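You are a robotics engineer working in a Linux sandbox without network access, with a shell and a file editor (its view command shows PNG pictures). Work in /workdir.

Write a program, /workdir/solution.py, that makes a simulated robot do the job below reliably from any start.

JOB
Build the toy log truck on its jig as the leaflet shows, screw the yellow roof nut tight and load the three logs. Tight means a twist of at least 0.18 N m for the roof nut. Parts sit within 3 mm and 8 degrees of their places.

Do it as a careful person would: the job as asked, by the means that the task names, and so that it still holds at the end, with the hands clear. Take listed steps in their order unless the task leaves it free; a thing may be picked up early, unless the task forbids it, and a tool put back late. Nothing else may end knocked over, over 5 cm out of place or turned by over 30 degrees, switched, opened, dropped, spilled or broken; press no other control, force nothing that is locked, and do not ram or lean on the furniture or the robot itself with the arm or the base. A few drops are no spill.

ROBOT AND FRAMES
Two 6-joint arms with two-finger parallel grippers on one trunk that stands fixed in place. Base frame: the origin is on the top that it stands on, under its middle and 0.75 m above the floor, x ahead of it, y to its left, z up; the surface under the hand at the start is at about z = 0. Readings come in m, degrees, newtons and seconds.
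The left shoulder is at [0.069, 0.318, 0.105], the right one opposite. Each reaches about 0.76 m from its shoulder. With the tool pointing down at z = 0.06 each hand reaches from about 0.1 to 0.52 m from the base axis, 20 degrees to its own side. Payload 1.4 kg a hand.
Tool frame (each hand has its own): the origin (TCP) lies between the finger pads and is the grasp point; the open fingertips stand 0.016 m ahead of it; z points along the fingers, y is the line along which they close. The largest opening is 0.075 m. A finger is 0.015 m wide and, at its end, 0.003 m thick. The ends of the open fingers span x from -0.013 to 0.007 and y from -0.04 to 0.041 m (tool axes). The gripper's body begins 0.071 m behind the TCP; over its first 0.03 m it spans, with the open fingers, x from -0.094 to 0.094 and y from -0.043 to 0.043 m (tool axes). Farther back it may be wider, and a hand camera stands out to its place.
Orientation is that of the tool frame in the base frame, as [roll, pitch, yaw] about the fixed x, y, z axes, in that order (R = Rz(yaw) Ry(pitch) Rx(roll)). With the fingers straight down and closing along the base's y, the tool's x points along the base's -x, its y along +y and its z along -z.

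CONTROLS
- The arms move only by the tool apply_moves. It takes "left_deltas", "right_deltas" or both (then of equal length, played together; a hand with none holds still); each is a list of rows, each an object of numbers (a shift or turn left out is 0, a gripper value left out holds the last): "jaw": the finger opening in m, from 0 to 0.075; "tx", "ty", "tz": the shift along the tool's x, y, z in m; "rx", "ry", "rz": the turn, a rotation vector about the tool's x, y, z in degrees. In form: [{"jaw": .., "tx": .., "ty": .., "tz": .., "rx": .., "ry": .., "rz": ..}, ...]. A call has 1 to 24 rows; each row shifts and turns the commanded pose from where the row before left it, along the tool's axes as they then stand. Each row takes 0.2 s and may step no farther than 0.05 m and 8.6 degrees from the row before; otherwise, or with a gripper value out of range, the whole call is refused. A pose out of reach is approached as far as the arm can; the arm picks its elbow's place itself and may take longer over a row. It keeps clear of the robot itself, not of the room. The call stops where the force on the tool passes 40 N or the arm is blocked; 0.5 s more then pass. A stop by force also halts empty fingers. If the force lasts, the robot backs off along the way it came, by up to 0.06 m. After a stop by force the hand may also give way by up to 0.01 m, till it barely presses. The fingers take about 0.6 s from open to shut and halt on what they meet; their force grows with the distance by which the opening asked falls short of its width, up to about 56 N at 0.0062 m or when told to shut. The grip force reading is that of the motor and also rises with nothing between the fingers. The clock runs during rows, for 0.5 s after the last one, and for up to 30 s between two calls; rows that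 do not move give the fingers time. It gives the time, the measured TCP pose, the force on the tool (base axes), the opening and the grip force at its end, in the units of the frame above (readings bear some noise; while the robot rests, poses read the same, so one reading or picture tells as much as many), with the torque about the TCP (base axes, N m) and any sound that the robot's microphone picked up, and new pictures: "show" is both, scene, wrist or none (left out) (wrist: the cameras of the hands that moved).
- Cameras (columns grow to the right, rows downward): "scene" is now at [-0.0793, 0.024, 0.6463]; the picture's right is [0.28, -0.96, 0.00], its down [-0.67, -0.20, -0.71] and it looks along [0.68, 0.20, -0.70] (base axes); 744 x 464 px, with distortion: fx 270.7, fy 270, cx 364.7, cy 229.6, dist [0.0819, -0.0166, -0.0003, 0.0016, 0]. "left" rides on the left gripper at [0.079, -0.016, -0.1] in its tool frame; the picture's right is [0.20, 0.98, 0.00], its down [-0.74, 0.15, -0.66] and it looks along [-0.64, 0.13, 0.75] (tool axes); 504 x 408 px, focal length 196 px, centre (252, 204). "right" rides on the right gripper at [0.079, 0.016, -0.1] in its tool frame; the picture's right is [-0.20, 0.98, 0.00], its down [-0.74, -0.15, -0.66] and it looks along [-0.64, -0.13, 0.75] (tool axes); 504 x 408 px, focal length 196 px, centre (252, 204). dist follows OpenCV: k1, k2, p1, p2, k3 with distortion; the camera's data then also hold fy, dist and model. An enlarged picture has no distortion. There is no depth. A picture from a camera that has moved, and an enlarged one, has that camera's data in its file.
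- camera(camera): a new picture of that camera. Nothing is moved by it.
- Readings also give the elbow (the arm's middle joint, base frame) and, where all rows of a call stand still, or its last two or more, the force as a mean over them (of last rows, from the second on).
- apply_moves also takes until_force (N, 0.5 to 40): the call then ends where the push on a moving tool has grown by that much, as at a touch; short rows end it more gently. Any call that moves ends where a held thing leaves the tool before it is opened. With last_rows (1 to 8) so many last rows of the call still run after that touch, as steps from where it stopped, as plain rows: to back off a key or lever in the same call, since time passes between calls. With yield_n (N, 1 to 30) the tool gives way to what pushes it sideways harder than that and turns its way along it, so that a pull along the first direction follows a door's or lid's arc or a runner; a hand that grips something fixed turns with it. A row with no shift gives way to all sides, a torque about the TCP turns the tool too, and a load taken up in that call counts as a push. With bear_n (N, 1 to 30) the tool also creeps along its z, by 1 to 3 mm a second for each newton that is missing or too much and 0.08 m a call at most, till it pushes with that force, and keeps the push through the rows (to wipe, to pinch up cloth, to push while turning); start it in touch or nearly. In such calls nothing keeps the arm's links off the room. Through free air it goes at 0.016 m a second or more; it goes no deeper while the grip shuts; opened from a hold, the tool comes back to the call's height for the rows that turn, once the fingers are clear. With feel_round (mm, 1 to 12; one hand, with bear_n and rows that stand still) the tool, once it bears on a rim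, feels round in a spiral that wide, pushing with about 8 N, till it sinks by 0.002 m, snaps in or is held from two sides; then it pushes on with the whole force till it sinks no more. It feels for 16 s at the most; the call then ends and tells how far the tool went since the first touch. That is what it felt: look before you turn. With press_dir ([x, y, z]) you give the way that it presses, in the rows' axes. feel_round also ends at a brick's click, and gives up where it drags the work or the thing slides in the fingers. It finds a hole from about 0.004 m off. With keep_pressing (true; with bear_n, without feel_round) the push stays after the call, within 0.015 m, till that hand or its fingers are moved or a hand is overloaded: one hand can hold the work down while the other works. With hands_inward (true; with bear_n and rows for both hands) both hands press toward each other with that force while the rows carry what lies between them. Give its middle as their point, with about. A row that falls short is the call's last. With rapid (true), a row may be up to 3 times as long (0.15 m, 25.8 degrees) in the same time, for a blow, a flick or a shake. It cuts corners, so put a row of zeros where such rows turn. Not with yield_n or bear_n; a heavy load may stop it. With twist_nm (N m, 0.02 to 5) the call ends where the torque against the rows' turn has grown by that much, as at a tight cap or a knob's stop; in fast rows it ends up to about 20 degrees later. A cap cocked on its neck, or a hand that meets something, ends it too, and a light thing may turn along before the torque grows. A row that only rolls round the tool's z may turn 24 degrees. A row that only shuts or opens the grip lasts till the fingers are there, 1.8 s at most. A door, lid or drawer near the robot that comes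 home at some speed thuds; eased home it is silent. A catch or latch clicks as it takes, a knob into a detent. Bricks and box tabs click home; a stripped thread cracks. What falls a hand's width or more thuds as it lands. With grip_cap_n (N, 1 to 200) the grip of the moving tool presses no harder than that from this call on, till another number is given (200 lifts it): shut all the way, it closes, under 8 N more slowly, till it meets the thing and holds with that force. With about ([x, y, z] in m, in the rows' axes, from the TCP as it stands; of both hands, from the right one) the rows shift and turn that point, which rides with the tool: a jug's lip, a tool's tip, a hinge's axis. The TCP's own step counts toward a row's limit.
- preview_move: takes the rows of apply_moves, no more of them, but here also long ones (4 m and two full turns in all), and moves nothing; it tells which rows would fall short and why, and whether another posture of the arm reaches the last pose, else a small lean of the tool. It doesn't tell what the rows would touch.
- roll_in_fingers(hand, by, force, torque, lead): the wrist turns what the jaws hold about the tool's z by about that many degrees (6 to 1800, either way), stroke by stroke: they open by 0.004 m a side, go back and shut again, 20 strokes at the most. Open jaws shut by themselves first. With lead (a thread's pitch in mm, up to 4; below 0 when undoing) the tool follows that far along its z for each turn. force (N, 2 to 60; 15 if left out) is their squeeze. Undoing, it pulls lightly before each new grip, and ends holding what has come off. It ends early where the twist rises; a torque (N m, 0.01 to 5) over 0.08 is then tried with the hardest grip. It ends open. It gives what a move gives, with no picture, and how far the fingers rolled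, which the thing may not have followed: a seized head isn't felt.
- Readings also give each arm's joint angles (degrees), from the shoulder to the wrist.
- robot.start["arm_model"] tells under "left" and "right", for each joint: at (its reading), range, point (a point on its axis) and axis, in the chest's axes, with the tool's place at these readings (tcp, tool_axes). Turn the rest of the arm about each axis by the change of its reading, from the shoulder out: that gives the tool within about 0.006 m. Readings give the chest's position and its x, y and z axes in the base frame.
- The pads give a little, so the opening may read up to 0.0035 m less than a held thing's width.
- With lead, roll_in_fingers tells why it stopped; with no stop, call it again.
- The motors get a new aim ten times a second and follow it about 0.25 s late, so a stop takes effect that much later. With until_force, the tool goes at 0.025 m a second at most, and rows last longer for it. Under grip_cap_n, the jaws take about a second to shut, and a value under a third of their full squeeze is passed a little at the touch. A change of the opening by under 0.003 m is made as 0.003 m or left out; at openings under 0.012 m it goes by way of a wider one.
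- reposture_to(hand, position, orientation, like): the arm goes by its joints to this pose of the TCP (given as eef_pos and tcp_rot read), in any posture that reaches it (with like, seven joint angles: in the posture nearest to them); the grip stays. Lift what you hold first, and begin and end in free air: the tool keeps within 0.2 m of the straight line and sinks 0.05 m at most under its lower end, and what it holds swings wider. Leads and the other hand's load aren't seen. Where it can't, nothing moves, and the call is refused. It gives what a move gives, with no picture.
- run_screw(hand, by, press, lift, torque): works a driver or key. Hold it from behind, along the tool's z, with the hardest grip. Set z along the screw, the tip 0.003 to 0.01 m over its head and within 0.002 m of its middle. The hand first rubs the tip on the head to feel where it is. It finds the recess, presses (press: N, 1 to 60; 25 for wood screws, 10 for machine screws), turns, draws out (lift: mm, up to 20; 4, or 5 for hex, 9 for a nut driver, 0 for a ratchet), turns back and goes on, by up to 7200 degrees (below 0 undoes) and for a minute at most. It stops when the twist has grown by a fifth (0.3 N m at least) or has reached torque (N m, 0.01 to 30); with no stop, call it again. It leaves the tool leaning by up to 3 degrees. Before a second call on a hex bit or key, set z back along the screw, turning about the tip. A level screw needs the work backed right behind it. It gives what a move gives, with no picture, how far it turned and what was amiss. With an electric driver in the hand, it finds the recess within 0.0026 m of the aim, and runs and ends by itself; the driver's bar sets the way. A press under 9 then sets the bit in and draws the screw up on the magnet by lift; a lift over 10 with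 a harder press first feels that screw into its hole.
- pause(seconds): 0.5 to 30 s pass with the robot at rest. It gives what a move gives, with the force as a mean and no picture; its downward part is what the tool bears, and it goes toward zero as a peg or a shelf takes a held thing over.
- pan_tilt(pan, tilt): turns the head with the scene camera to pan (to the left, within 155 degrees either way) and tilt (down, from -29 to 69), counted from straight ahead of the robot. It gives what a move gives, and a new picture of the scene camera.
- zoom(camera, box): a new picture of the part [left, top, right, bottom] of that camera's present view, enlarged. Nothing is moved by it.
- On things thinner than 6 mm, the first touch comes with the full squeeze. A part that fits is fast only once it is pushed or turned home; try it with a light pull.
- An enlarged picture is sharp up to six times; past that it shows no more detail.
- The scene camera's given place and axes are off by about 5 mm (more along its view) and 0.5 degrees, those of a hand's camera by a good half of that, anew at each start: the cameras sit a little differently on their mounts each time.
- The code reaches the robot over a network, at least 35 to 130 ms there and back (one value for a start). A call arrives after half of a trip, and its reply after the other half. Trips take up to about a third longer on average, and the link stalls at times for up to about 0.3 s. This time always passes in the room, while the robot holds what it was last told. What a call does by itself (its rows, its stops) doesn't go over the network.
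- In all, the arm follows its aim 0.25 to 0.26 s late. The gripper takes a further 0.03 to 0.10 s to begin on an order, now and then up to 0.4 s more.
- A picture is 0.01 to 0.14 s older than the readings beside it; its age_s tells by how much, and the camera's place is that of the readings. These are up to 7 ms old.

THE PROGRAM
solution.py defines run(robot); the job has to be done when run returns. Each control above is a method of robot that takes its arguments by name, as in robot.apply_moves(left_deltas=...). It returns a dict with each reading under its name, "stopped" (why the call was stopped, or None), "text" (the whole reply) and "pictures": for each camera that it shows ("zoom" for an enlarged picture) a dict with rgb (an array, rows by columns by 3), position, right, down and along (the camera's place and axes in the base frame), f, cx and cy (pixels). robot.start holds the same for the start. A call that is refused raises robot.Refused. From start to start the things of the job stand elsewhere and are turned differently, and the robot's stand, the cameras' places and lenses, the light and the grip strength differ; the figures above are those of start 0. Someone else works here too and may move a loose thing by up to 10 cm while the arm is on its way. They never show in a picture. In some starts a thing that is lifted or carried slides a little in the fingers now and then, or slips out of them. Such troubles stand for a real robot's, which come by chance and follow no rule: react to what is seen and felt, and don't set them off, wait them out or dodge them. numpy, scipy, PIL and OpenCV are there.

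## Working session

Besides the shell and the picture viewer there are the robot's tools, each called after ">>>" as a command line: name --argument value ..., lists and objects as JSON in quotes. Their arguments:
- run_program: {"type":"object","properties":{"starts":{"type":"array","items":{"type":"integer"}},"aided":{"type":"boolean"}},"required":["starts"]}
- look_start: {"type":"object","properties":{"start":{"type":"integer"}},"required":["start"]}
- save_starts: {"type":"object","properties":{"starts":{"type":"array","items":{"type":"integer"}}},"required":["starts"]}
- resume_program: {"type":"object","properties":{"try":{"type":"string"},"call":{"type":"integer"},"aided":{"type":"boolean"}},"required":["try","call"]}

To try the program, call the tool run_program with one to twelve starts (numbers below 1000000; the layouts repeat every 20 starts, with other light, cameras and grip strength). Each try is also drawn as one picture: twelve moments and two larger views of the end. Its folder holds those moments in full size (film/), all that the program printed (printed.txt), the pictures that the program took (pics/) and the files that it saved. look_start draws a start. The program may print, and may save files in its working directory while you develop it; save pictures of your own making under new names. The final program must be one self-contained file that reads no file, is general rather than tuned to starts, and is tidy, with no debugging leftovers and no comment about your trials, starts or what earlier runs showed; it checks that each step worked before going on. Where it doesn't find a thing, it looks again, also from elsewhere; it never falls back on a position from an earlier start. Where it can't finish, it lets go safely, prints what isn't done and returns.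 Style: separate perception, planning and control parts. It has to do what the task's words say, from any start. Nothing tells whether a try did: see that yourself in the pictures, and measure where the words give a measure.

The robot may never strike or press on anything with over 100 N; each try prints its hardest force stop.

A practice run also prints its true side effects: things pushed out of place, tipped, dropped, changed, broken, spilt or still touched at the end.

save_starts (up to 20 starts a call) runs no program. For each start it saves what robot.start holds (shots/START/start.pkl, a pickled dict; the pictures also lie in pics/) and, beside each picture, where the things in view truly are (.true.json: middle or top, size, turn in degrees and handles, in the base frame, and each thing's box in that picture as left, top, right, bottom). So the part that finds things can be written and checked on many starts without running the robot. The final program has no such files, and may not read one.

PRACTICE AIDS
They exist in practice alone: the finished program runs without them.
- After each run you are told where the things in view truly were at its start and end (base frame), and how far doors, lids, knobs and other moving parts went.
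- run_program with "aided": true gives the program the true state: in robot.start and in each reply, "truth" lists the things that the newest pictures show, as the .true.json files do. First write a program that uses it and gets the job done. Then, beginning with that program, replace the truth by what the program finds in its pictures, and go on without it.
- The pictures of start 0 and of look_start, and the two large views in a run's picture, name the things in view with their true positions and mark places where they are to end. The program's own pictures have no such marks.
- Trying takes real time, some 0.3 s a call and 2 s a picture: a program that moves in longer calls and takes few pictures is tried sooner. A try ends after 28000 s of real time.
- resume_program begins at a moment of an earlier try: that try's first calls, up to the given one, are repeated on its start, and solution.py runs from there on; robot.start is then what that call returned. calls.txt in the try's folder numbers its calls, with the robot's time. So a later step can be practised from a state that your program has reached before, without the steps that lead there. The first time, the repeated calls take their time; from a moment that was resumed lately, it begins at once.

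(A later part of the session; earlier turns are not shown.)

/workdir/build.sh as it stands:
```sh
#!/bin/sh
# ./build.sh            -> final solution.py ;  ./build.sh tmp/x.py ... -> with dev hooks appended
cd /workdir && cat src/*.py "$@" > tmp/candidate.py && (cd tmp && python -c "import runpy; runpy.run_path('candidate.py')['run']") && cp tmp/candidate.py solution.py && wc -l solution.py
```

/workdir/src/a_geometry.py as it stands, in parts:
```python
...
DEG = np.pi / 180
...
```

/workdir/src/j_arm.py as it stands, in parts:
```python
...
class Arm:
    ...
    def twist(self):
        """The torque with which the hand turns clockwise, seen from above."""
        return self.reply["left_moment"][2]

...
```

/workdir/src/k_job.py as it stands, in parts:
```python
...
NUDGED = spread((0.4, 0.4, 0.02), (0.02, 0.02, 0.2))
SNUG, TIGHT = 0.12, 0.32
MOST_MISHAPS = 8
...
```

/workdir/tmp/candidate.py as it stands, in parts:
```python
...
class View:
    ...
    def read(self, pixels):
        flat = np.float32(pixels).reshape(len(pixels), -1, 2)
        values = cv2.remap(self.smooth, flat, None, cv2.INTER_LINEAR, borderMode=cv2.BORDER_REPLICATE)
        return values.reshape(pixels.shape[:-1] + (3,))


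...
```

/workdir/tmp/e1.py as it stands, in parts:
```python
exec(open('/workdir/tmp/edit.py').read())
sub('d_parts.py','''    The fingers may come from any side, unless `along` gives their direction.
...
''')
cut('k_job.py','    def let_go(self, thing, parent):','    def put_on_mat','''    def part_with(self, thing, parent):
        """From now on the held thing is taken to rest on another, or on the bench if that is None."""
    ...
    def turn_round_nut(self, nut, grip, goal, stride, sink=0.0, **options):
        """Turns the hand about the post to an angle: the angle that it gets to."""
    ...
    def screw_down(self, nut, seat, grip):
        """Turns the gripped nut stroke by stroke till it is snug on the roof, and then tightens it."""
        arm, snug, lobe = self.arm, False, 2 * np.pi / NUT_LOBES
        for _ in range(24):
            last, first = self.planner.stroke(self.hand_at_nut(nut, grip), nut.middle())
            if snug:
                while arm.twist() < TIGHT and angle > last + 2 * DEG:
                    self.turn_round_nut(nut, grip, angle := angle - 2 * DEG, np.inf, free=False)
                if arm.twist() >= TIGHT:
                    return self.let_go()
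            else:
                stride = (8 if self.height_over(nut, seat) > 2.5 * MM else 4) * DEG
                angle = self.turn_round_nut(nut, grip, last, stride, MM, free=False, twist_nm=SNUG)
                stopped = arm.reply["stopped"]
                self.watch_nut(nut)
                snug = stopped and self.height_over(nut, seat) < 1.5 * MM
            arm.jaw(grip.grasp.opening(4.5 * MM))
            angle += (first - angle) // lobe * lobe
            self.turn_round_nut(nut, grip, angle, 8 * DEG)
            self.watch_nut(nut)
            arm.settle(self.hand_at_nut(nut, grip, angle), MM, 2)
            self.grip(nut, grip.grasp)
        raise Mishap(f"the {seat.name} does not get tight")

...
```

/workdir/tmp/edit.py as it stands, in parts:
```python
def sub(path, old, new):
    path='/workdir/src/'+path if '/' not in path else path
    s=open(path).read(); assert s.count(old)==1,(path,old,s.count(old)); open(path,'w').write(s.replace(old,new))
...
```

```bash
cd /workdir; grep -v '  v[0-9]' runs/018_start1/log.txt | awk '/c57[4-9]|c5[89][0-9]|c[6-9][0-9][0-9]|c1[0-9][0-9][0-9]/' | sed -E 's/miss \[([^]]*), ([^],]*)\]/dyaw \2/; s/lean [0-9]+ //; s/^\[ *[0-9.]+ //; s/ +/ /g' | sed -E 's/(move|wiggle) ([0-9]+) \([^)]*\) face/\1\2/; s/F \[[^]]*\]//; s/guarded//' | awk '{printf "%s | ", $0} NR%4==0{print ""}' | head -75
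```

```text
c574] nut [ 41.84 0.02 100.83] | c575] jaw 0.038 0.038 | c577] wiggle27 114 dyaw -0.3  Mz -0.02  | c579] nut [ 41.84 0.02 100.84] | 
c580] move1 113 dyaw 0.3  Mz 0.05  | c581] jaw 0 0.0271 | c583] wiggle53 -45 dyaw -52.2  Mz -0.07  stopped in row 17 (left hand): the torque grew by the amount asked; the commanded pose is now the measured one | c585] nut [ 41.82 0.01 100.54] | 
c586] jaw 0.038 0.038 | c587] wiggle19 105 dyaw -0.0  Mz -0.07  | c589] nut [ 41.8 0.01 100.33] | c590] move1 105 dyaw 0.2  Mz 0.05  | 
c591] move1 105 dyaw 0.1  Mz 0.05  | c592] jaw 0 0.0287 | c593] wiggle1 104 dyaw -1.1  Mz 0.24   | c594] wiggle1 103 dyaw -1.4  Mz 0.12   | 
c595] wiggle1 101 dyaw -1.5  Mz 0.16   | c596] wiggle1 99 dyaw -1.8  Mz 0.17   | c597] wiggle1 97 dyaw -1.7  Mz 0.18   | c598] wiggle1 95 dyaw -1.7  Mz 0.18   | 
c599] wiggle1 93 dyaw -1.3  Mz 0.15   | c600] wiggle1 90 dyaw -1.0  Mz 0.06   | c601] wiggle1 88 dyaw -0.4  Mz -0.04   | c602] wiggle1 86 dyaw -0.6  Mz 0.01   | 
c603] wiggle1 84 dyaw -1.2  Mz 0.14   | c604] wiggle1 83 dyaw -1.5  Mz 0.16   | c605] wiggle1 81 dyaw -1.8  Mz 0.19   | c606] wiggle1 79 dyaw -1.7  Mz 0.22   | 
c607] wiggle1 77 dyaw -2.0  Mz 0.2   | c608] wiggle1 75 dyaw -2.0  Mz 0.26   | c609] wiggle1 73 dyaw -2.1  Mz 0.25   | c610] wiggle1 72 dyaw -2.2  Mz 0.28   | 
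c611] wiggle1 69 dyaw -2.1  Mz 0.24   | c612] wiggle1 67 dyaw -2.1  Mz 0.25   | c613] wiggle1 66 dyaw -2.4  Mz 0.29   | c614] wiggle1 64 dyaw -2.5  Mz 0.32   | 
c615] wiggle1 62 dyaw -2.5  Mz 0.37   | c616] wiggle1 60 dyaw -2.3  Mz 0.31   | c617] wiggle1 58 dyaw -2.9  Mz 0.29   | c618] wiggle1 56 dyaw -2.4  Mz 0.37   | 
c619] wiggle1 54 dyaw -2.5  Mz 0.3   | c620] wiggle1 52 dyaw -2.7  Mz 0.35   | c621] wiggle1 50 dyaw -3.0  Mz 0.34   | c622] wiggle1 48 dyaw -3.0  Mz 0.35   | 
c623] wiggle1 46 dyaw -2.8  Mz 0.31   | c624] wiggle1 44 dyaw -2.7  Mz 0.32   | c625] wiggle1 42 dyaw -2.7  Mz 0.42   | c626] wiggle1 40 dyaw -2.9  Mz 0.33   | 
c627] wiggle1 38 dyaw -3.1  Mz 0.37   | c628] wiggle1 36 dyaw -3.0  Mz 0.38   | c629] wiggle1 34 dyaw -3.1  Mz 0.37   | c630] wiggle1 33 dyaw -3.3  Mz 0.37   | 
c631] wiggle1 31 dyaw -3.3  Mz 0.42   | c632] wiggle1 29 dyaw -3.2  Mz 0.38   | c633] wiggle1 27 dyaw -3.5  Mz 0.45   | c634] wiggle1 25 dyaw -3.3  Mz 0.43   | 
c635] wiggle1 23 dyaw -3.5  Mz 0.42   | c636] wiggle1 21 dyaw -4.1  Mz 0.46   | c637] wiggle1 19 dyaw -3.8  Mz 0.49   | c638] wiggle1 17 dyaw -4.0  Mz 0.49   | 
c639] wiggle1 15 dyaw -3.7  Mz 0.48   | c640] wiggle1 13 dyaw -3.7  Mz 0.48   | c641] wiggle1 11 dyaw -3.9  Mz 0.52   | c642] wiggle1 9 dyaw -4.1  Mz 0.51   | 
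c643] wiggle1 7 dyaw -4.1  Mz 0.6   | c644] wiggle1 5 dyaw -4.1  Mz 0.51   | c645] wiggle1 3 dyaw -4.2  Mz 0.53   | c646] wiggle1 1 dyaw -4.2  Mz 0.51   | 
c647] wiggle1 -1 dyaw -4.0  Mz 0.51   | c648] wiggle1 -3 dyaw -4.0  Mz 0.52   | c649] wiggle1 -5 dyaw -4.0  Mz 0.59   | c650] wiggle1 -6 dyaw -4.3  Mz 0.57   | 
c651] wiggle1 -8 dyaw -4.8  Mz 0.62   | c652] wiggle1 -11 dyaw -4.2  Mz 0.57   | c653] wiggle1 -12 dyaw -4.8  Mz 0.64   | c654] wiggle1 -14 dyaw -5.0  Mz 0.6   | 
c655] wiggle1 -16 dyaw -4.5  Mz 0.65   | c656] wiggle1 -18 dyaw -4.7  Mz 0.58   | c657] wiggle1 -20 dyaw -5.0  Mz 0.61   | c658] wiggle1 -22 dyaw -5.0  Mz 0.6   | 
c659] wiggle1 -24 dyaw -5.0  Mz 0.69   | c660] wiggle1 -26 dyaw -5.1  Mz 0.64   | c661] wiggle1 -28 dyaw -5.1  Mz 0.64   | c662] wiggle1 -30 dyaw -5.2  Mz 0.7   | 
c663] wiggle1 -31 dyaw -5.5  Mz 0.7   | c664] wiggle1 -34 dyaw -5.2  Mz 0.79   | c665] wiggle1 -35 dyaw -5.5  Mz 0.71   | c666] wiggle1 -37 dyaw -5.4  Mz 0.68   | 
c667] wiggle1 -39 dyaw -5.4  Mz 0.75   | c668] wiggle1 -41 dyaw -5.7  Mz 0.78   | c669] wiggle1 -43 dyaw -6.0  Mz 0.78   | c670] wiggle1 -45 dyaw -6.0  Mz 0.8   | 
c671] wiggle1 -47 dyaw -5.7  Mz 0.77   | c672] wiggle1 -49 dyaw -5.9  Mz 0.78   | c673] wiggle1 -51 dyaw -6.0  Mz 0.84   | c674] wiggle1 -53 dyaw -5.6  Mz 0.8   | 
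c675] wiggle1 -55 dyaw -5.9  Mz 0.81   | c676] wiggle1 -57 dyaw -6.1  Mz 0.78   | c677] wiggle1 -59 dyaw -6.0  Mz 0.85   | c678] wiggle1 -61 dyaw -6.1  Mz 0.85   | 
c679] wiggle1 -62 dyaw -6.2  Mz 0.83   | c680] wiggle1 -64 dyaw -6.2  Mz 0.81   | c681] wiggle1 -66 dyaw -6.2  Mz 0.86   | c682] wiggle1 -68 dyaw -6.3  Mz 0.85   | 
c683] wiggle1 -70 dyaw -6.5  Mz 0.92   | c684] wiggle1 -72 dyaw -6.5  Mz 0.99   | c685] wiggle1 -75 dyaw -6.0  Mz 0.88   | c686] wiggle1 -77 dyaw -5.7  Mz 0.89   | 
c687] wiggle1 -79 dyaw -5.4  Mz 0.82   | c688] wiggle1 -81 dyaw -5.4  Mz 0.8   | c689] wiggle1 -84 dyaw -5.0  Mz 0.73   | c690] wiggle1 -85 dyaw -6.1  Mz 0.92   | 
c691] wiggle1 -89 dyaw -4.0  Mz 0.69   | c692] wiggle1 -91 dyaw -3.9  Mz 0.63   | c693] wiggle1 -94 dyaw -2.8  Mz 0.42   | c694] jaw 0.038 0.038 | 
c696] wiggle27 113 dyaw 0.0  Mz -0.03  | c698] nut [41.81 0.01 99.43] | c699] move1 113 dyaw -0.1  Mz 0.01  | c700] move1 113 dyaw -0.1  Mz 0.02  | 
c701] jaw 0 0.0271 | c702] wiggle1 112 dyaw -1.0  Mz 0.13   | c703] wiggle1 112 dyaw -2.3  Mz 0.39   | c704] wiggle1 110 dyaw -3.0  Mz 0.52   | 
c705] wiggle1 110 dyaw -4.2  Mz 0.76   | c706] wiggle1 109 dyaw -5.3  Mz 0.97   | c707] wiggle1 107 dyaw -5.9  Mz 1.07   | c708] wiggle1 105 dyaw -5.7  Mz 0.94   | 
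c709] wiggle1 102 dyaw -4.9  Mz 0.89   | c710] wiggle1 100 dyaw -4.8  Mz 0.87   | c711] wiggle1 98 dyaw -4.5  Mz 0.8   | c712] wiggle1 96 dyaw -4.2  Mz 0.82   | 
c713] wiggle1 94 dyaw -4.2  Mz 0.65   | c714] wiggle1 91 dyaw -3.6  Mz 0.58   | c715] wiggle1 88 dyaw -2.8  Mz 0.47   | c716] wiggle1 86 dyaw -2.7  Mz 0.43   | 
c717] wiggle1 84 dyaw -2.4  Mz 0.39   | c718] wiggle1 82 dyaw -2.2  Mz 0.34   | c719] wiggle1 79 dyaw -1.7  Mz 0.26   | c720] wiggle1 77 dyaw -1.3  Mz 0.2   | 
c721] wiggle1 75 dyaw -1.3  Mz 0.12   | c722] wiggle1 72 dyaw -0.6  Mz 0.01   | c723] wiggle1 69 dyaw 0.1  Mz -0.07   | c724] wiggle1 67 dyaw -0.2  Mz 0.01   | 
c725] wiggle1 67 dyaw -1.5  Mz 0.19   | c726] wiggle1 66 dyaw -2.9  Mz 0.35   | c727] wiggle1 65 dyaw -3.7  Mz 0.64   | c728] wiggle1 64 dyaw -5.1  Mz 0.78   | 
c729] wiggle1 63 dyaw -6.0  Mz 0.93   | c730] wiggle1 63 dyaw -7.3  Mz 1.09   | c731] wiggle1 60 dyaw -6.6  Mz 0.99   | c732] wiggle1 57 dyaw -5.5  Mz 0.87   | 
c733] wiggle1 55 dyaw -5.3  Mz 0.75   | c734] wiggle1 52 dyaw -5.1  Mz 0.75   | c735] wiggle1 50 dyaw -4.7  Mz 0.69   | c736] wiggle1 48 dyaw -4.6  Mz 0.66   | 
c737] wiggle1 45 dyaw -4.0  Mz 0.59   | c738] wiggle1 43 dyaw -4.0  Mz 0.56   | c739] wiggle1 40 dyaw -3.2  Mz 0.5   | c740] wiggle1 38 dyaw -3.2  Mz 0.44   | 
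c741] wiggle1 36 dyaw -2.6  Mz 0.35   | c742] wiggle1 34 dyaw -2.7  Mz 0.36   | c743] wiggle1 31 dyaw -1.8  Mz 0.22   | c744] wiggle1 29 dyaw -1.5  Mz 0.19   | 
c745] wiggle1 27 dyaw -1.3  Mz 0.17   | c746] wiggle1 24 dyaw -0.3  Mz 0.02   | c747] wiggle1 22 dyaw -1.0  Mz 0.13   | c748] wiggle1 22 dyaw -2.4  Mz 0.32   | 
c749] wiggle1 21 dyaw -3.5  Mz 0.51   | c750] wiggle1 20 dyaw -4.6  Mz 0.63   | c751] wiggle1 19 dyaw -5.8  Mz 0.83   | c752] wiggle1 18 dyaw -6.7  Mz 0.99   | 
c753] wiggle1 17 dyaw -7.7  Mz 1.12   | c754] wiggle1 14 dyaw -6.7  Mz 0.99   | c755] wiggle1 11 dyaw -6.2  Mz 0.91   | c756] wiggle1 9 dyaw -5.5  Mz 0.79   | 
c757] wiggle1 7 dyaw -5.8  Mz 0.84   | c758] wiggle1 4 dyaw -5.2  Mz 0.76   | c759] wiggle1 2 dyaw -4.4  Mz 0.67   | c760] wiggle1 -1 dyaw -4.1  Mz 0.61   | 
c761] wiggle1 -6 dyaw -0.8  Mz 0.06   | c762] wiggle1 -8 dyaw -0.6  Mz 0.05   | c763] wiggle1 -10 dyaw -1.2  Mz 0.15   | c764] wiggle1 -12 dyaw -1.0  Mz 0.14   | 
c765] wiggle1 -14 dyaw -1.2  Mz 0.18   | c766] wiggle1 -15 dyaw -1.4  Mz 0.24   | c767] wiggle1 -17 dyaw -1.9  Mz 0.19   | c768] wiggle1 -19 dyaw -2.1  Mz 0.26   | 
c769] wiggle1 -20 dyaw -2.5  Mz 0.39   | c770] wiggle1 -22 dyaw -3.1  Mz 0.41   | c771] wiggle1 -24 dyaw -2.8  Mz 0.46   | c772] wiggle1 -26 dyaw -2.8  Mz 0.42   | 
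c773] wiggle1 -32 dyaw 1.4  Mz -0.27   | c774] BLOCKED stopped in row 2 (left hand): the held thing left the tool; the commanded pose is now the measured one .3411] | c774] MISHAP in follow the arm was stopped (stopped in row 2 (left hand): the held thing left the tool; the commanded pose is now the measured one) | c774] RECOVER True | 
c775] jaw 0.007 0.0059 | c776] move4 -33 dyaw -0.1  Mz 0.01  | c776] ===== roof nut cpu 15 wall 1159 | c777] jaw 0.038 0.038 | 
c778] move17 7 dyaw -0.0  Mz -0.05  | c780] nut [41.81 0.02 99.52] | c781] move1 7 dyaw -0.7  Mz -0.01   | c782] move1 7 dyaw -0.4  Mz 0.03   | 
c783] move1 7 dyaw -0.2  Mz 0.05  | c784] move1 7 dyaw -0.3  Mz 0.08  | c785] move1 7 dyaw -0.3  Mz 0.0  | c786] jaw 0 0.0287 | 
c787] wiggle30 7 dyaw -116.4  Mz 0.0  stopped in row 2 (left hand): the torque grew by the amount asked; the commanded pose is now the measured one | c789] nut [41.79 0.02 99.82] | c790] jaw 0.038 0.0386 | c791] wiggle12 98 dyaw -0.6  Mz -0.05  | 
c793] nut [41.77 0.01 99.77] | c794] move1 98 dyaw -0.3  Mz -0.02  | c795] move1 97 dyaw 0.0  Mz 0.0  | c796] jaw 0 0.0287 | 
c797] wiggle1 97 dyaw -1.3  Mz 0.16   | c798] wiggle1 96 dyaw -2.7  Mz 0.53   | c799] wiggle1 95 dyaw -3.5  Mz 0.57   | c800] wiggle1 93 dyaw -3.3  Mz 0.58   | 
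c801] wiggle1 91 dyaw -3.3  Mz 0.48   | c802] wiggle1 88 dyaw -2.8  Mz 0.48   | c803] wiggle1 86 dyaw -2.6  Mz 0.44   | c804] wiggle1 84 dyaw -2.2  Mz 0.38   | 
c805] wiggle1 81 dyaw -2.0  Mz 0.33   | c806] wiggle1 80 dyaw -2.1  Mz 0.24   | c807] wiggle1 77 dyaw -1.3  Mz 0.12   | c808] wiggle1 74 dyaw -0.5  Mz 0.07   | 
c809] wiggle1 72 dyaw -0.5  Mz 0.06   | c810] wiggle1 69 dyaw 0.0  Mz -0.08   | c811] wiggle1 68 dyaw -1.0  Mz 0.04   | c812] wiggle1 68 dyaw -2.2  Mz 0.28   | 
c813] wiggle1 66 dyaw -2.9  Mz 0.4   | c814] wiggle1 65 dyaw -3.9  Mz 0.57   | c815] wiggle1 64 dyaw -4.5  Mz 0.67   | c816] wiggle1 63 dyaw -5.2  Mz 0.74   | 
c817] wiggle1 62 dyaw -6.2  Mz 0.97   | c818] wiggle1 60 dyaw -6.1  Mz 0.94   | c819] wiggle1 57 dyaw -5.3  Mz 0.81   | c820] wiggle1 55 dyaw -5.4  Mz 0.8   | 
c821] wiggle1 52 dyaw -4.8  Mz 0.7   | c822] wiggle1 50 dyaw -5.0  Mz 0.68   | c823] wiggle1 48 dyaw -4.4  Mz 0.63   | c824] wiggle1 46 dyaw -4.5  Mz 0.69   | 
c825] wiggle1 43 dyaw -3.4  Mz 0.46   | c826] wiggle1 41 dyaw -3.2  Mz 0.37   | c827] wiggle1 36 dyaw -1.0  Mz 0.03   | c828] wiggle1 34 dyaw -1.0  Mz 0.11   | 
c829] wiggle1 32 dyaw -1.1  Mz 0.17   | c830] wiggle1 31 dyaw -1.3  Mz 0.14   | c831] wiggle1 29 dyaw -1.8  Mz 0.17   | c832] wiggle1 27 dyaw -2.0  Mz 0.26   | 
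c833] wiggle1 26 dyaw -2.5  Mz 0.28   | c834] wiggle1 24 dyaw -2.8  Mz 0.34   | c835] wiggle1 23 dyaw -3.3  Mz 0.42   | c836] wiggle1 21 dyaw -3.5  Mz 0.49   | 
c837] wiggle1 19 dyaw -3.3  Mz 0.41   | c838] BLOCKED stopped in row 2 (left hand): the held thing left the tool; the commanded pose is now the measured one 3411] | c838] MISHAP in follow the arm was stopped (stopped in row 2 (left hand): the held thing left the tool; the commanded pose is now the measured one) | c838] RECOVER True | 
c839] jaw 0.007 0.0059 | c840] move4 15 dyaw -0.2  Mz -0.01  | c840] ===== roof nut cpu 18 wall 1302 | c841] jaw 0.038 0.038 | 
c842] move6 8 dyaw -0.3  Mz 0.01  | c844] nut [ 41.78 0.01 100.05] | c845] move1 8 dyaw 0.2  Mz 0.01   | c846] move1 8 dyaw -0.1  Mz 0.01   | 
c847] move1 8 dyaw -0.1  Mz -0.04  | c848] move1 8 dyaw -0.1  Mz 0.01  | c849] move1 8 dyaw 0.2  Mz 0.02  | c850] jaw 0 0.0287 | 
c851] wiggle29 7 dyaw -115.4  Mz -0.01  stopped in row 2 (left hand): the torque grew by the amount asked; the commanded pose is now the measured one | c853] nut [ 41.78 0.01 100.02] | c854] jaw 0.038 0.0386 | c855] wiggle12 96 dyaw 0.8  Mz -0.03  | 
c857] nut [ 41.78 0.02 100.36] | c858] move1 97 dyaw 0.2  Mz -0.04  | c859] jaw 0 0.0287 | c860] wiggle1 96 dyaw -0.7  Mz 0.14   | 
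c861] wiggle1 96 dyaw -2.3  Mz 0.38   | c862] wiggle1 95 dyaw -3.5  Mz 0.56   | c863] wiggle1 93 dyaw -3.5  Mz 0.56   | c864] wiggle1 90 dyaw -3.2  Mz 0.46   | 
c865] wiggle1 88 dyaw -3.1  Mz 0.47   | c866] wiggle1 86 dyaw -2.8  Mz 0.4   | c867] wiggle1 84 dyaw -2.4  Mz 0.36   | c868] wiggle1 81 dyaw -2.0  Mz 0.29   | 
c869] wiggle1 79 dyaw -1.6  Mz 0.27   | c870] wiggle1 77 dyaw -1.5  Mz 0.18   | c871] wiggle1 74 dyaw -1.2  Mz 0.12   | c872] wiggle1 72 dyaw -0.6  Mz 0.04   | 
c873] wiggle1 70 dyaw -0.3  Mz -0.12   | c874] wiggle1 68 dyaw -1.1  Mz 0.08   | c875] wiggle1 67 dyaw -2.2  Mz 0.31   | c876] wiggle1 66 dyaw -3.2  Mz 0.41   | 
c877] wiggle1 65 dyaw -3.9  Mz 0.6   | c878] wiggle1 64 dyaw -4.3  Mz 0.64   | c879] wiggle1 62 dyaw -5.2  Mz 0.77   | c880] wiggle1 61 dyaw -6.1  Mz 0.94   | 
```

```bash
cd /workdir; cat tmp/resume.py; grep -c SOUND runs/018_start1/log.txt; ls runs/018_start1 | head -30; mkdir -p backup/src_1000; cp src/* backup/src_1000/
python - <<'E'
exec(open('/workdir/tmp/edit.py').read())
sub('k_job','SNUG, TIGHT = 0.12, 0.32','SNUG, TIGHT = 0.12, 0.4')
sub('k_job','''while arm.twist() < TIGHT and angle > last + 2 * DEG:
                    self.turn_round_nut(nut, grip, angle := angle - 2 * DEG, np.inf, free=False)''','''while arm.twist() < TIGHT and angle > last + 4 * DEG:
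                    self.turn_round_nut(nut, grip, angle := angle - 4 * DEG, np.inf, free=False)''')
E
cat tmp/edit.py
```

```text
# resume.py RUN CALL [extra.py...] -> builds solution.py that goes on from that state
import sys,glob,base64,pickle,zlib,subprocess,numpy as np
f=glob.glob(f'/workdir/runs/{sys.argv[1]}*/state_{sys.argv[2]}.bin')[0]
st=pickle.load(open('/workdir/shots/0/start.pkl','rb'))
for p in st['pictures'].values(): p['rgb']=np.zeros(p['rgb'].shape,'u1')
open('/workdir/tmp/resumed.py','w').write(f"""
START0 = {base64.b64encode(zlib.compress(pickle.dumps(st)))!r}
BLOB = {base64.b64encode(open(f,'rb').read())!r}
def main(robot):
    STATE['n'] = {sys.argv[2]}; steps = leaflet_steps(); b = thaw(base64.b64decode(BLOB), robot, steps); b.get_to_know_the_bench = lambda: None; b.build(steps)
run = guarded(main)
""")
subprocess.run(['/workdir/build.sh','tmp/hook.py','tmp/resumed.py',*sys.argv[3:]])
0
calls.txt
film
film.png
log.pkl
log.txt
pics
printed.txt
solution.py
state_1009.bin
state_1073.bin
state_1135.bin
state_427.bin
state_776.bin
state_840.bin
state_903.bin
state_954.bin
def sub(path, old, new):
    path='/workdir/src/'+path if '/' not in path else path
    s=open(path).read(); assert s.count(old)==1,(path,old,s.count(old)); open(path,'w').write(s.replace(old,new))
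def cut(path, start, end, new):
    path='/workdir/src/'+path if '/' not in path else path
    s=open(path).read(); assert s.count(start)==1,(path,start,s.count(start)); i=s.index(start); j=s.index(end,i+1) if end else len(s); open(path,'w').write(s[:i]+new+s[j:])Traceback (most recent call last):
  File "<stdin>", line 2, in <module>
  File "<string>", line 3, in sub
FileNotFoundError: [Errno 2] No such file or directory: '/workdir/src/k_job'
```

```bash
cd /workdir; cat src/g_belief.py src/h_eyes.py src/e_detect.py
```

```text
# ======================================================================================================
# Perception: one Kalman filter over the cameras, the arm's errors and the poses of all things
# ======================================================================================================

class Node:
    """An uncertain pose in its parent's frame, or in the base frame if it has no parent."""

    def __init__(self, pose, parent=None):
        self.pose, self.parent, self.span = pose, parent, None

    def world(self):
        return self.pose if self.parent is None else self.parent.world() @ self.pose

    def twists(self):
        """What each of the node's unknowns does to its pose, as a step about the base's origin."""
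        axes = np.eye(3) if self.parent is None else self.parent.world()[:3, :3]
        return carry(-self.world()[:3, 3]) @ block_diag(axes, axes)

    def correct(self, step):
        self.pose = nudged(self.pose, step)


class Thing(Node):
    def __init__(self, kind, pose, parent=None):
        super().__init__(pose, parent)
        self.kind, self.shape = kind, kind.shape
        self.missed, self.supports = 0, {}

    def middle(self):
        return transform(self.world(), self.shape.middle)

    def surroundings(self):
        return transform(self.world(), corners(self.shape.middle, np.ptp(self.shape.points, axis=0) / 2 + 8 * MM))


class Hand(Node):
    """The true tool pose. Each joint is off its reading by a fixed offset, by sag and by some wandering play."""
    OFFSET, SAG, PLAY = np.full(6, 2.0 * DEG), np.full(6, 4 * DEG), np.array([0.35, 0.3, 0.3, 0.4, 0.4, 0.4]) * DEG

    def __init__(self, kinematics, reading):
        super().__init__(reading)
        self.kinematics, self.joints, self.errors = kinematics, kinematics.inverse(reading), np.zeros(18)

    def effect(self, joints):
        points, axes = self.kinematics.screws(joints)
        weight = transform(self.kinematics.forward(joints), (-0.03, 0, -0.1))
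        return np.hstack([np.eye(6), np.diag(np.sum(axes * np.cross(weight - points, -Z), 1)), np.eye(6)])

    def true_joints(self):
        return self.joints + self.effect(self.joints) @ self.errors

    def twists(self):
        points, axes = self.kinematics.screws(self.true_joints())
        return np.vstack([np.cross(points, axes).T, axes.T]) @ self.effect(self.joints)

    def correct(self, step):
        self.errors += step
        self.pose = self.kinematics.forward(self.true_joints())

    def joints_for(self, poses):
        """What the joints must read for the tool to truly be at a pose, or at a stack of poses."""
        joints = self.kinematics.inverse(poses)
        return joints - self.effect(joints if joints.ndim == 1 and np.isfinite(joints).all() else self.joints) @ self.errors


class Belief:
    def __init__(self):
        self.nodes, self.covariance = [], np.zeros((0, 0))

    def add(self, node, covariance):
        node.span = slice(len(self.covariance), len(self.covariance) + len(covariance))
        self.nodes.append(node)
        self.covariance = block_diag(self.covariance, covariance)
        return node

    def reset(self, node, pose, parent, covariance):
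        node.pose, node.parent = pose, parent
        self.covariance[node.span, :] = self.covariance[:, node.span] = 0
        self.covariance[node.span, node.span] = covariance

    def loosen(self, node, covariance):
        self.covariance[node.span, node.span] += covariance

    def shake(self, hand, angle):
        """Allows for the joints' giving way under a load."""
        play = slice(hand.span.stop - 6, hand.span.stop)
        self.covariance[play, play] += np.eye(6) * angle ** 2

    def move_hand(self, hand, reading):
        """Takes a new reading; the farther the joints went, the less of their play is still known."""
        joints = hand.kinematics.inverse(reading)
        moved = np.abs(joints - hand.joints)
        kept = np.exp(-moved / (6 * DEG) - moved.sum() / (60 * DEG) - 0.005)
        play = slice(hand.span.stop - 6, hand.span.stop)
        self.covariance[play, :] *= kept[:, None]
        self.covariance[:, play] *= kept
        self.covariance[play, play] += np.diag(hand.PLAY ** 2 * (1 - kept ** 2))
        hand.joints = joints
        hand.correct(np.r_[np.zeros(12), (kept - 1) * hand.errors[12:]])

    def rates(self, node, viewer):
        """How the unknowns move a node as it is seen from another."""
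        rates = np.zeros((6, len(self.covariance)))
        for sign, link in ((1, node), (-1, viewer)):
            while link is not None:
                rates[:, link.span] += sign * link.twists()
                link = link.parent
        return carry(node.world()[:3, 3]) @ rates

    def expect(self, node, viewer):
        rates = self.rates(node, viewer)
        return Fit(node.world(), rates @ self.covariance @ rates.T + spread(0.01, 0.01))

    def absorb(self, node, viewer, fit):
        """Takes in a fit that was made with expect(node, viewer) as its prior."""
        rates, prior = self.rates(node, viewer), self.expect(node, viewer)
        gain = self.covariance @ rates.T @ np.linalg.inv(prior.spread)
        viewpoint = viewer.world()
        for _ in range(2):
            step = gain @ difference(fit.pose, viewpoint @ inverse(viewer.world()) @ node.world())
            for other in self.nodes:
                other.correct(step[other.span])
        self.covariance -= gain @ (prior.spread - fit.spread) @ gain.T
        self.covariance = (self.covariance + self.covariance.T) / 2


def tool_reading(reply, side="left"):
    return frame(reply[f"{side}_eef_pos"], Rotation.from_euler("xyz", reply[f"{side}_tcp_rot"], degrees=True).as_matrix())


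def camera_reading(picture):
    axes = np.column_stack([picture["right"], picture["down"], picture["along"]])
    return frame(picture["position"], Rotation.from_matrix(axes).as_matrix())


class Bench:
    """All that is known: the working hand, the cameras, and the things found so far."""

    def __init__(self, start):
        chest = frame(start["chest position"], np.transpose(start["chest axes"]))
        self.kinematics = Kinematics(start["arm_model"]["left"], chest)
        self.limbs = self.kinematics.limbs()
        self.idle_hand = hand_shape(0.075), tool_reading(start, "right")
        self.mount = inverse(tool_reading(start)) @ camera_reading(start["pictures"]["left"])
        self.belief = Belief()
        self.hand = self.belief.add(Hand(self.kinematics, tool_reading(start)),
                                    np.diag(np.r_[Hand.OFFSET, Hand.SAG, Hand.PLAY] ** 2))
        self.cameras = {"left": self.belief.add(Node(self.mount, self.hand), spread(3, 0.35)),
                        "scene": self.belief.add(Node(camera_reading(start["pictures"]["scene"])), spread(5, 0.5))}
        self.opening = start["left_width"]
        self.things = []

    def add(self, kind, pose, covariance, parent=None):
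        self.things.append(self.belief.add(Thing(kind, pose, parent), covariance))
        return self.things[-1]

    def forget(self, thing):
        self.things.remove(thing)

    def all(self, kind):
        return [thing for thing in self.things if thing.kind is kind]

    def one(self, kind):
        return next(iter(self.all(kind)), None)

    def loose(self, kind):
        return [thing for thing in self.all(kind) if thing.parent is None]

    def held(self):
        return next((thing for thing in self.things if thing.parent is self.hand), None)

    def bodies(self, *without):
        return [(thing.shape, thing.world()) for thing in self.things if thing not in without]

    def obstacles(self, without):
        return self.bodies(without, self.one(MAT)) + [self.idle_hand]

    def ground(self):
        return [(TABLE, np.eye(4))] + [(mat.shape, mat.pose) for mat in self.all(MAT)]

    def own_limbs(self, hand_pose):
        """The working arm's foot and upper arm, with the hand at a pose."""
        links = self.kinematics.links(np.nan_to_num(self.kinematics.inverse(hand_pose)))
        return [(shape, links[index]) for shape, index in self.limbs[:2]]

    def seat_pose(self, seat):
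        return self.one(seat.base).world() @ seat.pose

    def robot_screens(self, camera):
        """The robot's own parts that can come into a camera's view."""
        screens = [(hand_shape(round(self.opening, 3), camera == "scene"), self.hand.pose)]
        if camera == "scene":
            links = self.kinematics.links(self.hand.true_joints())
            screens += [(shape, links[index]) for shape, index in self.limbs]
        return screens

    def level(self, point):
        """The height of the mat or the table under a point."""
        local = transform(inverse(self.one(MAT).pose), point)
        return MAT_TOP * MM if np.all(np.abs(local[:2]) < np.array(MAT_SIZE) * MM / 2) else 0.0


# ======================================================================================================
# Perception: taking pictures and keeping the bench up to date with them
# ======================================================================================================

CONFIRMED = 0.42
SLIPPED = spread((4, 0.6, 4), (1.5, 7, 1.5))
PUSHED = spread((4, 4, 2), (1.5, 1.5, 4))


class Eyes:
    def __init__(self, robot, bench):
        self.robot, self.bench, self.belief = robot, bench, bench.belief
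        self.lenses = {camera: robot.start["pictures"][camera] for camera in bench.cameras}
        self.mat_colours = {}

    def zoom_box(self, camera, points):
        """The part of the camera's whole picture that holds the points."""
        lens = self.lenses[camera]
        size = np.array(lens["rgb"].shape[1::-1])
        if points is None:
            return [0, 0, *size.tolist()]
        local = transform(inverse(self.bench.cameras[camera].world()), points)
        local[:, 2] = np.maximum(local[:, 2], 0.6 * np.linalg.norm(local[:, :2], axis=1))
        matrix = np.array([[lens["f"], 0, lens["cx"]], [0, lens.get("fy", lens["f"]), lens["cy"]], [0, 0, 1]])
        pixels = cv2.projectPoints(local, np.zeros(3), np.zeros(3), matrix, np.float64(lens.get("dist", np.zeros(5))))[0]
        low, high = np.clip(pixels.min((0, 1)), 0, size), np.clip(pixels.max((0, 1)), 0, size)
        half = size / 2 * np.clip(((high - low) / size).max(), 1 / 6 if camera == "scene" else 1 / 3.5, 1)
        middle = np.clip((low + high) / 2, half, size - half)
        return [int(value) for value in np.r_[middle - half, middle + half]]

    def picture(self, camera, points=None):
        """A new view in balanced colours, enlarged to the points if any are given."""
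        bench = self.bench
        picture = self.robot.zoom(camera=camera, box=self.zoom_box(camera, points))["pictures"]["zoom"]
        if camera == "left":
            self.belief.move_hand(bench.hand, camera_reading(picture) @ inverse(bench.mount))
        view, mat = View.of(picture, bench.cameras[camera].world()), bench.one(MAT)
        colour = mat and mat_colour(view, mat.pose, self.screens(camera, mat))
        if colour is not None:
            self.mat_colours[camera] = colour
        return view.balanced(self.mat_colours.get(camera, MAT_COLOUR))

    def screens(self, camera, thing=None):
        return self.bench.bodies(thing, self.bench.one(MAT)) + self.bench.robot_screens(camera)

    def aim_head(self, point):
        scene = self.bench.cameras["scene"]
        sight = point - scene.pose[:3, 3]
        tilt = np.clip(np.arctan2(-sight[2], np.hypot(*sight[:2])) / DEG, -29, 69)
        picture = self.robot.pan_tilt(pan=float(np.arctan2(sight[1], sight[0]) / DEG), tilt=float(tilt))["pictures"]["scene"]
        pose = camera_reading(picture) @ inverse(camera_reading(self.lenses["scene"])) @ scene.pose
        self.lenses["scene"] = picture
        self.belief.reset(scene, pose, None, spread(5, 0.5))

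    def sight(self, view, camera, thing, doubt=None):
        """Measures a thing in a view. With `doubt` it may also have jumped by about that much."""
        viewer, screens = self.bench.cameras[camera], self.screens(camera, thing)
        view.pose = viewer.world()
        fit = align(view, thing.shape, self.belief.expect(thing, viewer), screens)
        if doubt is not None and fit.count and fit.support < 0.9 * thing.supports.get(camera, 1):
            before = self.belief.covariance.copy()
            self.belief.loosen(thing, doubt)
            second = align(view, thing.shape, self.belief.expect(thing, viewer), screens)
            if second.count > 20 and second.support > max(fit.support + 0.08, CONFIRMED):
                fit = second
            else:
                self.belief.covariance = before
        if fit.support > CONFIRMED:
            self.belief.absorb(thing, viewer, fit)
            thing.missed, thing.supports[camera] = 0, fit.support
        elif fit.count > 40 and fit.support < 0.25:
            thing.missed += 1
        view.pose = viewer.world()
        return fit

    def look(self, camera, points=None, watched=(), landmarks=5):
        """Takes a picture and measures the watched things and the most prominent others: their fits."""
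        view = self.picture(camera, points)
        return self.study(view, camera, watched, landmarks)

    def study(self, view, camera, watched=(), landmarks=5):
        prominence = {}
        for thing in self.bench.things:
            if thing.kind not in (JIG, LEAFLET) and not thing.missed:
                pixels, depths = view.project(transform(thing.world(), thing.shape.probes[::4]))
                prominence[thing] = np.sum((view.contains(pixels) & (depths > 0)) / depths ** 2) / (1 + 9 * (thing.kind is MAT))
        others = sorted((thing for thing in prominence if prominence[thing] and thing not in watched), key=prominence.get)
        fits = {}
        for thing in sorted([*others[::-1][:landmarks], *watched], key=lambda thing: -prominence.get(thing, 0)):
            doubt = {None: PUSHED, self.bench.hand: SLIPPED}.get(thing.parent) if thing in watched else None
            fits[thing] = self.sight(view, camera, thing, doubt)
        return fits

    def calibrate_mount(self):
        """Finds where the hand camera sits from the outline of the empty fingers."""
        bench, camera = self.bench, self.bench.cameras["left"]
        shape = finger_shape(bench.opening)
        view = self.picture("left", transform(bench.hand.pose, shape.points))
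        fit = align(view, shape, self.belief.expect(bench.hand, camera), ())
        if fit.support > CONFIRMED:
            self.belief.absorb(bench.hand, camera, fit)
        return fit.support > CONFIRMED

    def find_mat(self):
        """Finds the mat and turns the head to it."""
        for _ in range(2):
            found = find_mat(self.picture("scene"))
            if found is None:
                return False
            self.aim_head(found[0][:3, 3])
        self.mat_colours["scene"] = found[1]
        self.bench.add(MAT, found[0], spread((8, 8, 0.1), (0.02, 0.02, 1.5)))
        self.look("scene")
        return True

    def find_leaflet(self):
        """Looks for the leaflet behind the mat."""
        view, mat = self.picture("scene"), self.bench.one(MAT)
        places = [mat.pose @ frame((MAT_SIZE[0] * MM / 2 + 0.03, y, 0)) for y in np.arange(-0.4, 0.45, 0.1)]
        priors = [Fit(pose, spread((20, 35, 0.3), (0.2, 0.2, 2))) for pose in places]
        best = max((align(view, LEAFLET.shape, prior, self.screens("scene")) for prior in priors), key=lambda fit: fit.support)
        if best.support > CONFIRMED:
            self.bench.add(LEAFLET, best.pose, spread(3, 0.5))

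    def candidates(self, view, camera, kind):
        """(score, fit) for each place in a view where a thing of this kind may lie."""
        bench, screens = self.bench, self.screens(camera)
        rim = Shape().solid(block(*np.outer(np.add(MAT_SIZE, 40), (-0.5, 0.5)), (0, 40)), "mat")
        zone = view.silhouette(rim.solids, bench.one(MAT).pose) | (camera == "left" or kind.paint not in ("wood", "pine"))
        found = []
        for rest in kind.rests:
            for fit in detect(view, kind, rest, bench.level, zone, screens):
                whole = view.contains(view.project(transform(fit.pose, kind.shape.points))[0]).mean()
                painted = paint_cover(view, kind, fit.pose)
                found.append((fit.support * whole * min(painted / 0.6, 1) * fit.count / (fit.count + 3) - rest.rarity, fit))
        return found

    def is_free(self, kind, pose):
        """Whether a thing at this pose would lie neither in another nor in the place of one of its kind."""
        others = [thing for thing in self.bench.things if thing.kind is not MAT and (kind, thing.kind) != (STAKE, RACK)]
        middle = transform(pose, kind.shape.middle)
        return (gap(kind.shape, pose, [(thing.shape, thing.world()) for thing in others]) > -3 * MM
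                and all(np.linalg.norm(thing.middle() - middle) > 7 * MM for thing in others if thing.kind is kind))

    def adopt(self, views, camera, kind, least_score):
        """Adds the best-looking things of a kind to the bench, as far as some are missing."""
        bench = self.bench
        found = [(*candidate, view) for view in views for candidate in self.candidates(view, camera, kind)]
        for score, fit, view in sorted(found, key=lambda item: -item[0]):
            if score > least_score and len(bench.all(kind)) < kind.count and self.is_free(kind, fit.pose):
                thing = bench.add(kind, fit.pose, RESTING)
                if kind is CHASSIS:
                    bench.add(JIG, np.eye(4), spread(1, 0.5), thing)
                self.sight(view, camera, thing)

    def survey(self, kinds, least_score=0.5):
        """Searches the mat and its surroundings, through the scene camera, for missing things of these kinds."""
        mat = self.bench.one(MAT)
        views = [self.picture("scene", transform(mat.pose, corners((0, y, 0.02), (0.23, 0.2, 0.02))))
                 for y in np.linspace(-0.33, 0.33, 4)]
        for view in views:
            self.study(view, "scene")
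        for kind in kinds:
            for view in views:
                view.pose = self.bench.cameras["scene"].world()
            if len(self.bench.all(kind)) < kind.count:
                self.adopt(views, "scene", kind, least_score)


# ======================================================================================================
# Perception: finding things whose place is not known
# ======================================================================================================

RESTING = spread((15, 15, 0.3), (0.2, 0.2, 10))


def find_mat(view):
    """The mat's pose and colour: the rectangle of its size that is bluest against the table round it."""
    cell, best = 4 * MM, (-np.inf,)
    grid = (np.mgrid[0:420, 0:420].transpose(1, 2, 0) - 210) * cell
    size = np.round(np.array(MAT_SIZE[::-1]) * MM / cell).astype(int)
    shades = tones(view.smooth)
    blueness = np.clip(np.median(shades[..., 1:].sum(2)) - shades[..., 1:].sum(2), -0.15, 0.45)
    for yaw in np.arange(-90, 90, 1.5) * DEG:
        plan = frame((0.35, 0.15, 0), rotation(Z * yaw))
        points = transform(plan, np.dstack([grid, np.full(grid.shape[:2], MAT_TOP * MM)]))
        pixels, depths = view.project(points)
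        seen = np.float32(view.contains(pixels) & (depths > 0))
        blue = cv2.remap(blueness, np.float32(pixels), None, cv2.INTER_LINEAR) * seen
        (inner, inner_count), (whole, whole_count) = (
            [cv2.boxFilter(image, -1, size + extra, normalize=False) for image in (blue, seen)] for extra in (0, 10))
        score = inner / size.prod() - (whole - inner + 0.3 * 500) / (whole_count - inner_count + 500)
        if score.max() > best[0]:
            middle = points[np.unravel_index(score.argmax(), score.shape)]
            best = score.max(), frame(middle * (1, 1, 0), plan[:3, :3])
    return (best[1], mat_colour(view, best[1], ())) if best[0] > 0.08 else None


def mat_colour(view, mat_pose, screens):
    """The bare mat's colour in a view, if enough of it shows."""
    points = view.on_level((np.mgrid[0:16, 0:12].reshape(2, -1).T + 0.5) / (16, 12) * view.size, MAT_TOP * MM)
    local = transform(inverse(mat_pose), points)
    points = points[np.all(np.abs(local[:, :2]) < np.array(MAT_SIZE) * MM / 2 - 0.015, 1) & (view.project(points)[1] > 0)]
    for shape, pose in screens:
        points = points[~shape.hides(transform(inverse(pose), points), transform(inverse(pose), view.pose[:3, 3]))]
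    if len(points) < 12:
        return None
    colours = view.read(view.project(points)[0])
    return np.median(colours[colours[:, 2] / colours[:, 0] >= np.median(colours[:, 2] / colours[:, 0])], 0)


def paint_blobs(view, paint, zone):
    """(middle, half size, area) of each patch of a paint within a mask."""
    likely = view.paint_map(list(PAINTS).index(paint))[MAP_BORDER:-MAP_BORDER, MAP_BORDER:-MAP_BORDER]
    mask = cv2.morphologyEx(np.uint8(likely > 0.6) & zone, cv2.MORPH_OPEN, np.ones((3, 3), np.uint8))
    stats = cv2.connectedComponentsWithStats(mask)[2][1:]
    return [(row[:2] + row[2:4] / 2, row[2:4].max() / 2, row[4]) for row in stats]


def paint_cover(view, kind, pose):
    """The share of a thing's silhouette that has its paint."""
    mask = view.silhouette(kind.shape.solids[kind.spotted], pose) > 0
    likely = view.paint_map(list(PAINTS).index(kind.paint))[MAP_BORDER:-MAP_BORDER, MAP_BORDER:-MAP_BORDER]
    return likely[mask].sum() / max(mask.sum(), 1)


def detect(view, kind, rest, level_at, zone, screens):
    """Fits of a kind, lying in one way on the mat or the table, to the patches of its paint."""
    painted = np.vstack([solid.points for solid in kind.shape.solids[kind.spotted]])
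    anchor = (painted.min(0) + painted.max(0)) / 2
    fits = []
    for middle, half_size, area in paint_blobs(view, kind.paint, zone):
        height = transform(rest.pose(0, 0, 0, 0), anchor)[2]
        level = level_at(view.on_level(middle, height + MAT_TOP * MM / 2))
        place = view.on_level(middle, height + level)
        if not 0.05 < view.project(place)[1] < 1.3:
            continue
        poses = [rest.pose(0, 0, level, yaw * DEG) for yaw in np.arange(0, max(rest.period, 1), 6)]
        poses = [shifted(pose, place - transform(pose, anchor)) for pose in poses]
        areas = [cv2.contourArea(cv2.convexHull(np.float32(view.project(transform(pose, painted))[0]))) for pose in poses]
        if not 0.3 * min(areas) < area < 4.5 * max(areas):
            continue
        factor = max(kind.shape.radius * view.scale(place) / 45, 1)
        coarse = view.reduced(factor)
        found = [slide(coarse, kind.shape, pose, RESTING, 0.7 * half_size / factor + 5) for pose in poses]
        found.sort(key=lambda item: -item[0])
        for score, pose in found[:5]:
            if score > max(0.15, 0.75 * found[0][0]):
                prior = Fit(pose, RESTING)
                fits.append(refine(view, kind.shape, prior, refine(coarse, kind.shape, prior, pose, screens).pose, screens))
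    return fits
```

```bash
cd /workdir; python - <<'E'
exec(open('/workdir/tmp/edit.py').read())
sub('k_job.py','SNUG, TIGHT = 0.12, 0.32','SNUG, TIGHT = 0.12, 0.4')
sub('k_job.py','''while arm.twist() < TIGHT and angle > last + 2 * DEG:
                    self.turn_round_nut(nut, grip, angle := angle - 2 * DEG, np.inf, free=False)''','''while arm.twist() < TIGHT and angle > last + 4 * DEG:
                    self.turn_round_nut(nut, grip, angle := angle - 4 * DEG, np.inf, free=False)''')
E
python tmp/resume.py 014_start1 427
```

```text
2300 solution.py
```

>>> resume_program --try "014_start1" --call 427

```text
start 1: the program ran to its end; ended at 1163 s after 676 calls; force stops 0; side effects: none; picture: runs/019_start1/film.png
truly, at the start (base frame, m): wheel set middle [0.262, 0.529, 0.035], turned -90.0 degrees; wheel set middle [0.262, 0.614, 0.035], turned -90.0 degrees; wheel set middle [0.262, 0.699, 0.035], turned -90.0 degrees; truck deck middle [0.37, 0.661, 0.019], turned 87.0 degrees; truck cab middle [0.441, 0.37, 0.043], turned -1.0 degrees; truck hood middle [0.486, 0.44, 0.025], turned -5.0 degrees; cab roof middle [0.492, 0.645, 0.019], turned -11.0 degrees; exhaust stack middle [0.462, 0.129, 0.033], turned 177.0 degrees; load stake middle [0.247, 0.08, 0.039], turned -90.0 degrees; load stake middle [0.297, 0.08, 0.039], turned -90.0 degrees; load stake middle [0.347, 0.08, 0.039], turned -90.0 degrees; load stake middle [0.397, 0.08, 0.039], turned -90.0 degrees; toy log middle [0.267, -0.032, 0.02], turned -151.0 degrees; toy log middle [0.337, -0.032, 0.02], turned -150.0 degrees; toy log middle [0.407, -0.032, 0.02], turned -148.0 degrees; roof nut middle [0.271, 0.184, 0.022], turned -90.0 degrees
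truly, at the end (base frame, m): wheel set middle [0.346, 0.425, 0.036], turned -92.0 degrees; wheel set middle [0.344, 0.365, 0.036], turned -92.0 degrees; wheel set middle [0.34, 0.24, 0.036], turned 88.0 degrees; truck deck middle [0.343, 0.331, 0.051], turned -92.0 degrees; truck cab middle [0.341, 0.291, 0.091], turned -2.0 degrees; truck hood middle [0.34, 0.233, 0.073], turned -91.0 degrees; cab roof middle [0.341, 0.291, 0.118], turned -92.0 degrees; exhaust stack middle [0.339, 0.24, 0.097], turned 117.0 degrees; load stake middle [0.195, 0.523, 0.015], turned -63.0 degrees; load stake middle [0.224, 0.536, 0.039], turned -29.0 degrees; toy log middle [0.267, -0.032, 0.02], turned 180.0 degrees; toy log middle [0.337, -0.032, 0.02], turned 180.0 degrees; toy log middle [0.407, -0.032, 0.02], turned 0.0 degrees; roof nut middle [0.341, 0.29, 0.137], turned 13.0 degrees; truck chassis middle [0.343, 0.332, 0.08], turned -92.0 degrees; log truck jig board middle [0.352, 0.33, 0.019], turned -90.0 degrees
c741 v139 stake 2: the stake slid in the fingers
c746 v142 stake 2: the stake slid in the fingers
c821 v189 stake 3: the stake 3 sticks on its way down
c826 v192 stake 3: the stake slid in the fingers
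c898 v240 stake 3: the stake 3 sticks on its way down
c1000 v296 stake 3: the stake slid in the fingers
c1035 v320 stake 3: the stake 3 sticks on its way down
c1069 v344 stake 3: the stake 3 sticks on its way down
c1099 v359 stake 3: no way is found to bring the stake 3 from where it is to its place
c1101 v359 stake 3: no way is found to bring the stake 3 from where it is to its place
} from where it is to its place")
<run_path>.Mishap: no way is found to bring the stake 3 from where it is to its place

cpu 106s wall 1471s calls 1103 pics 359
```

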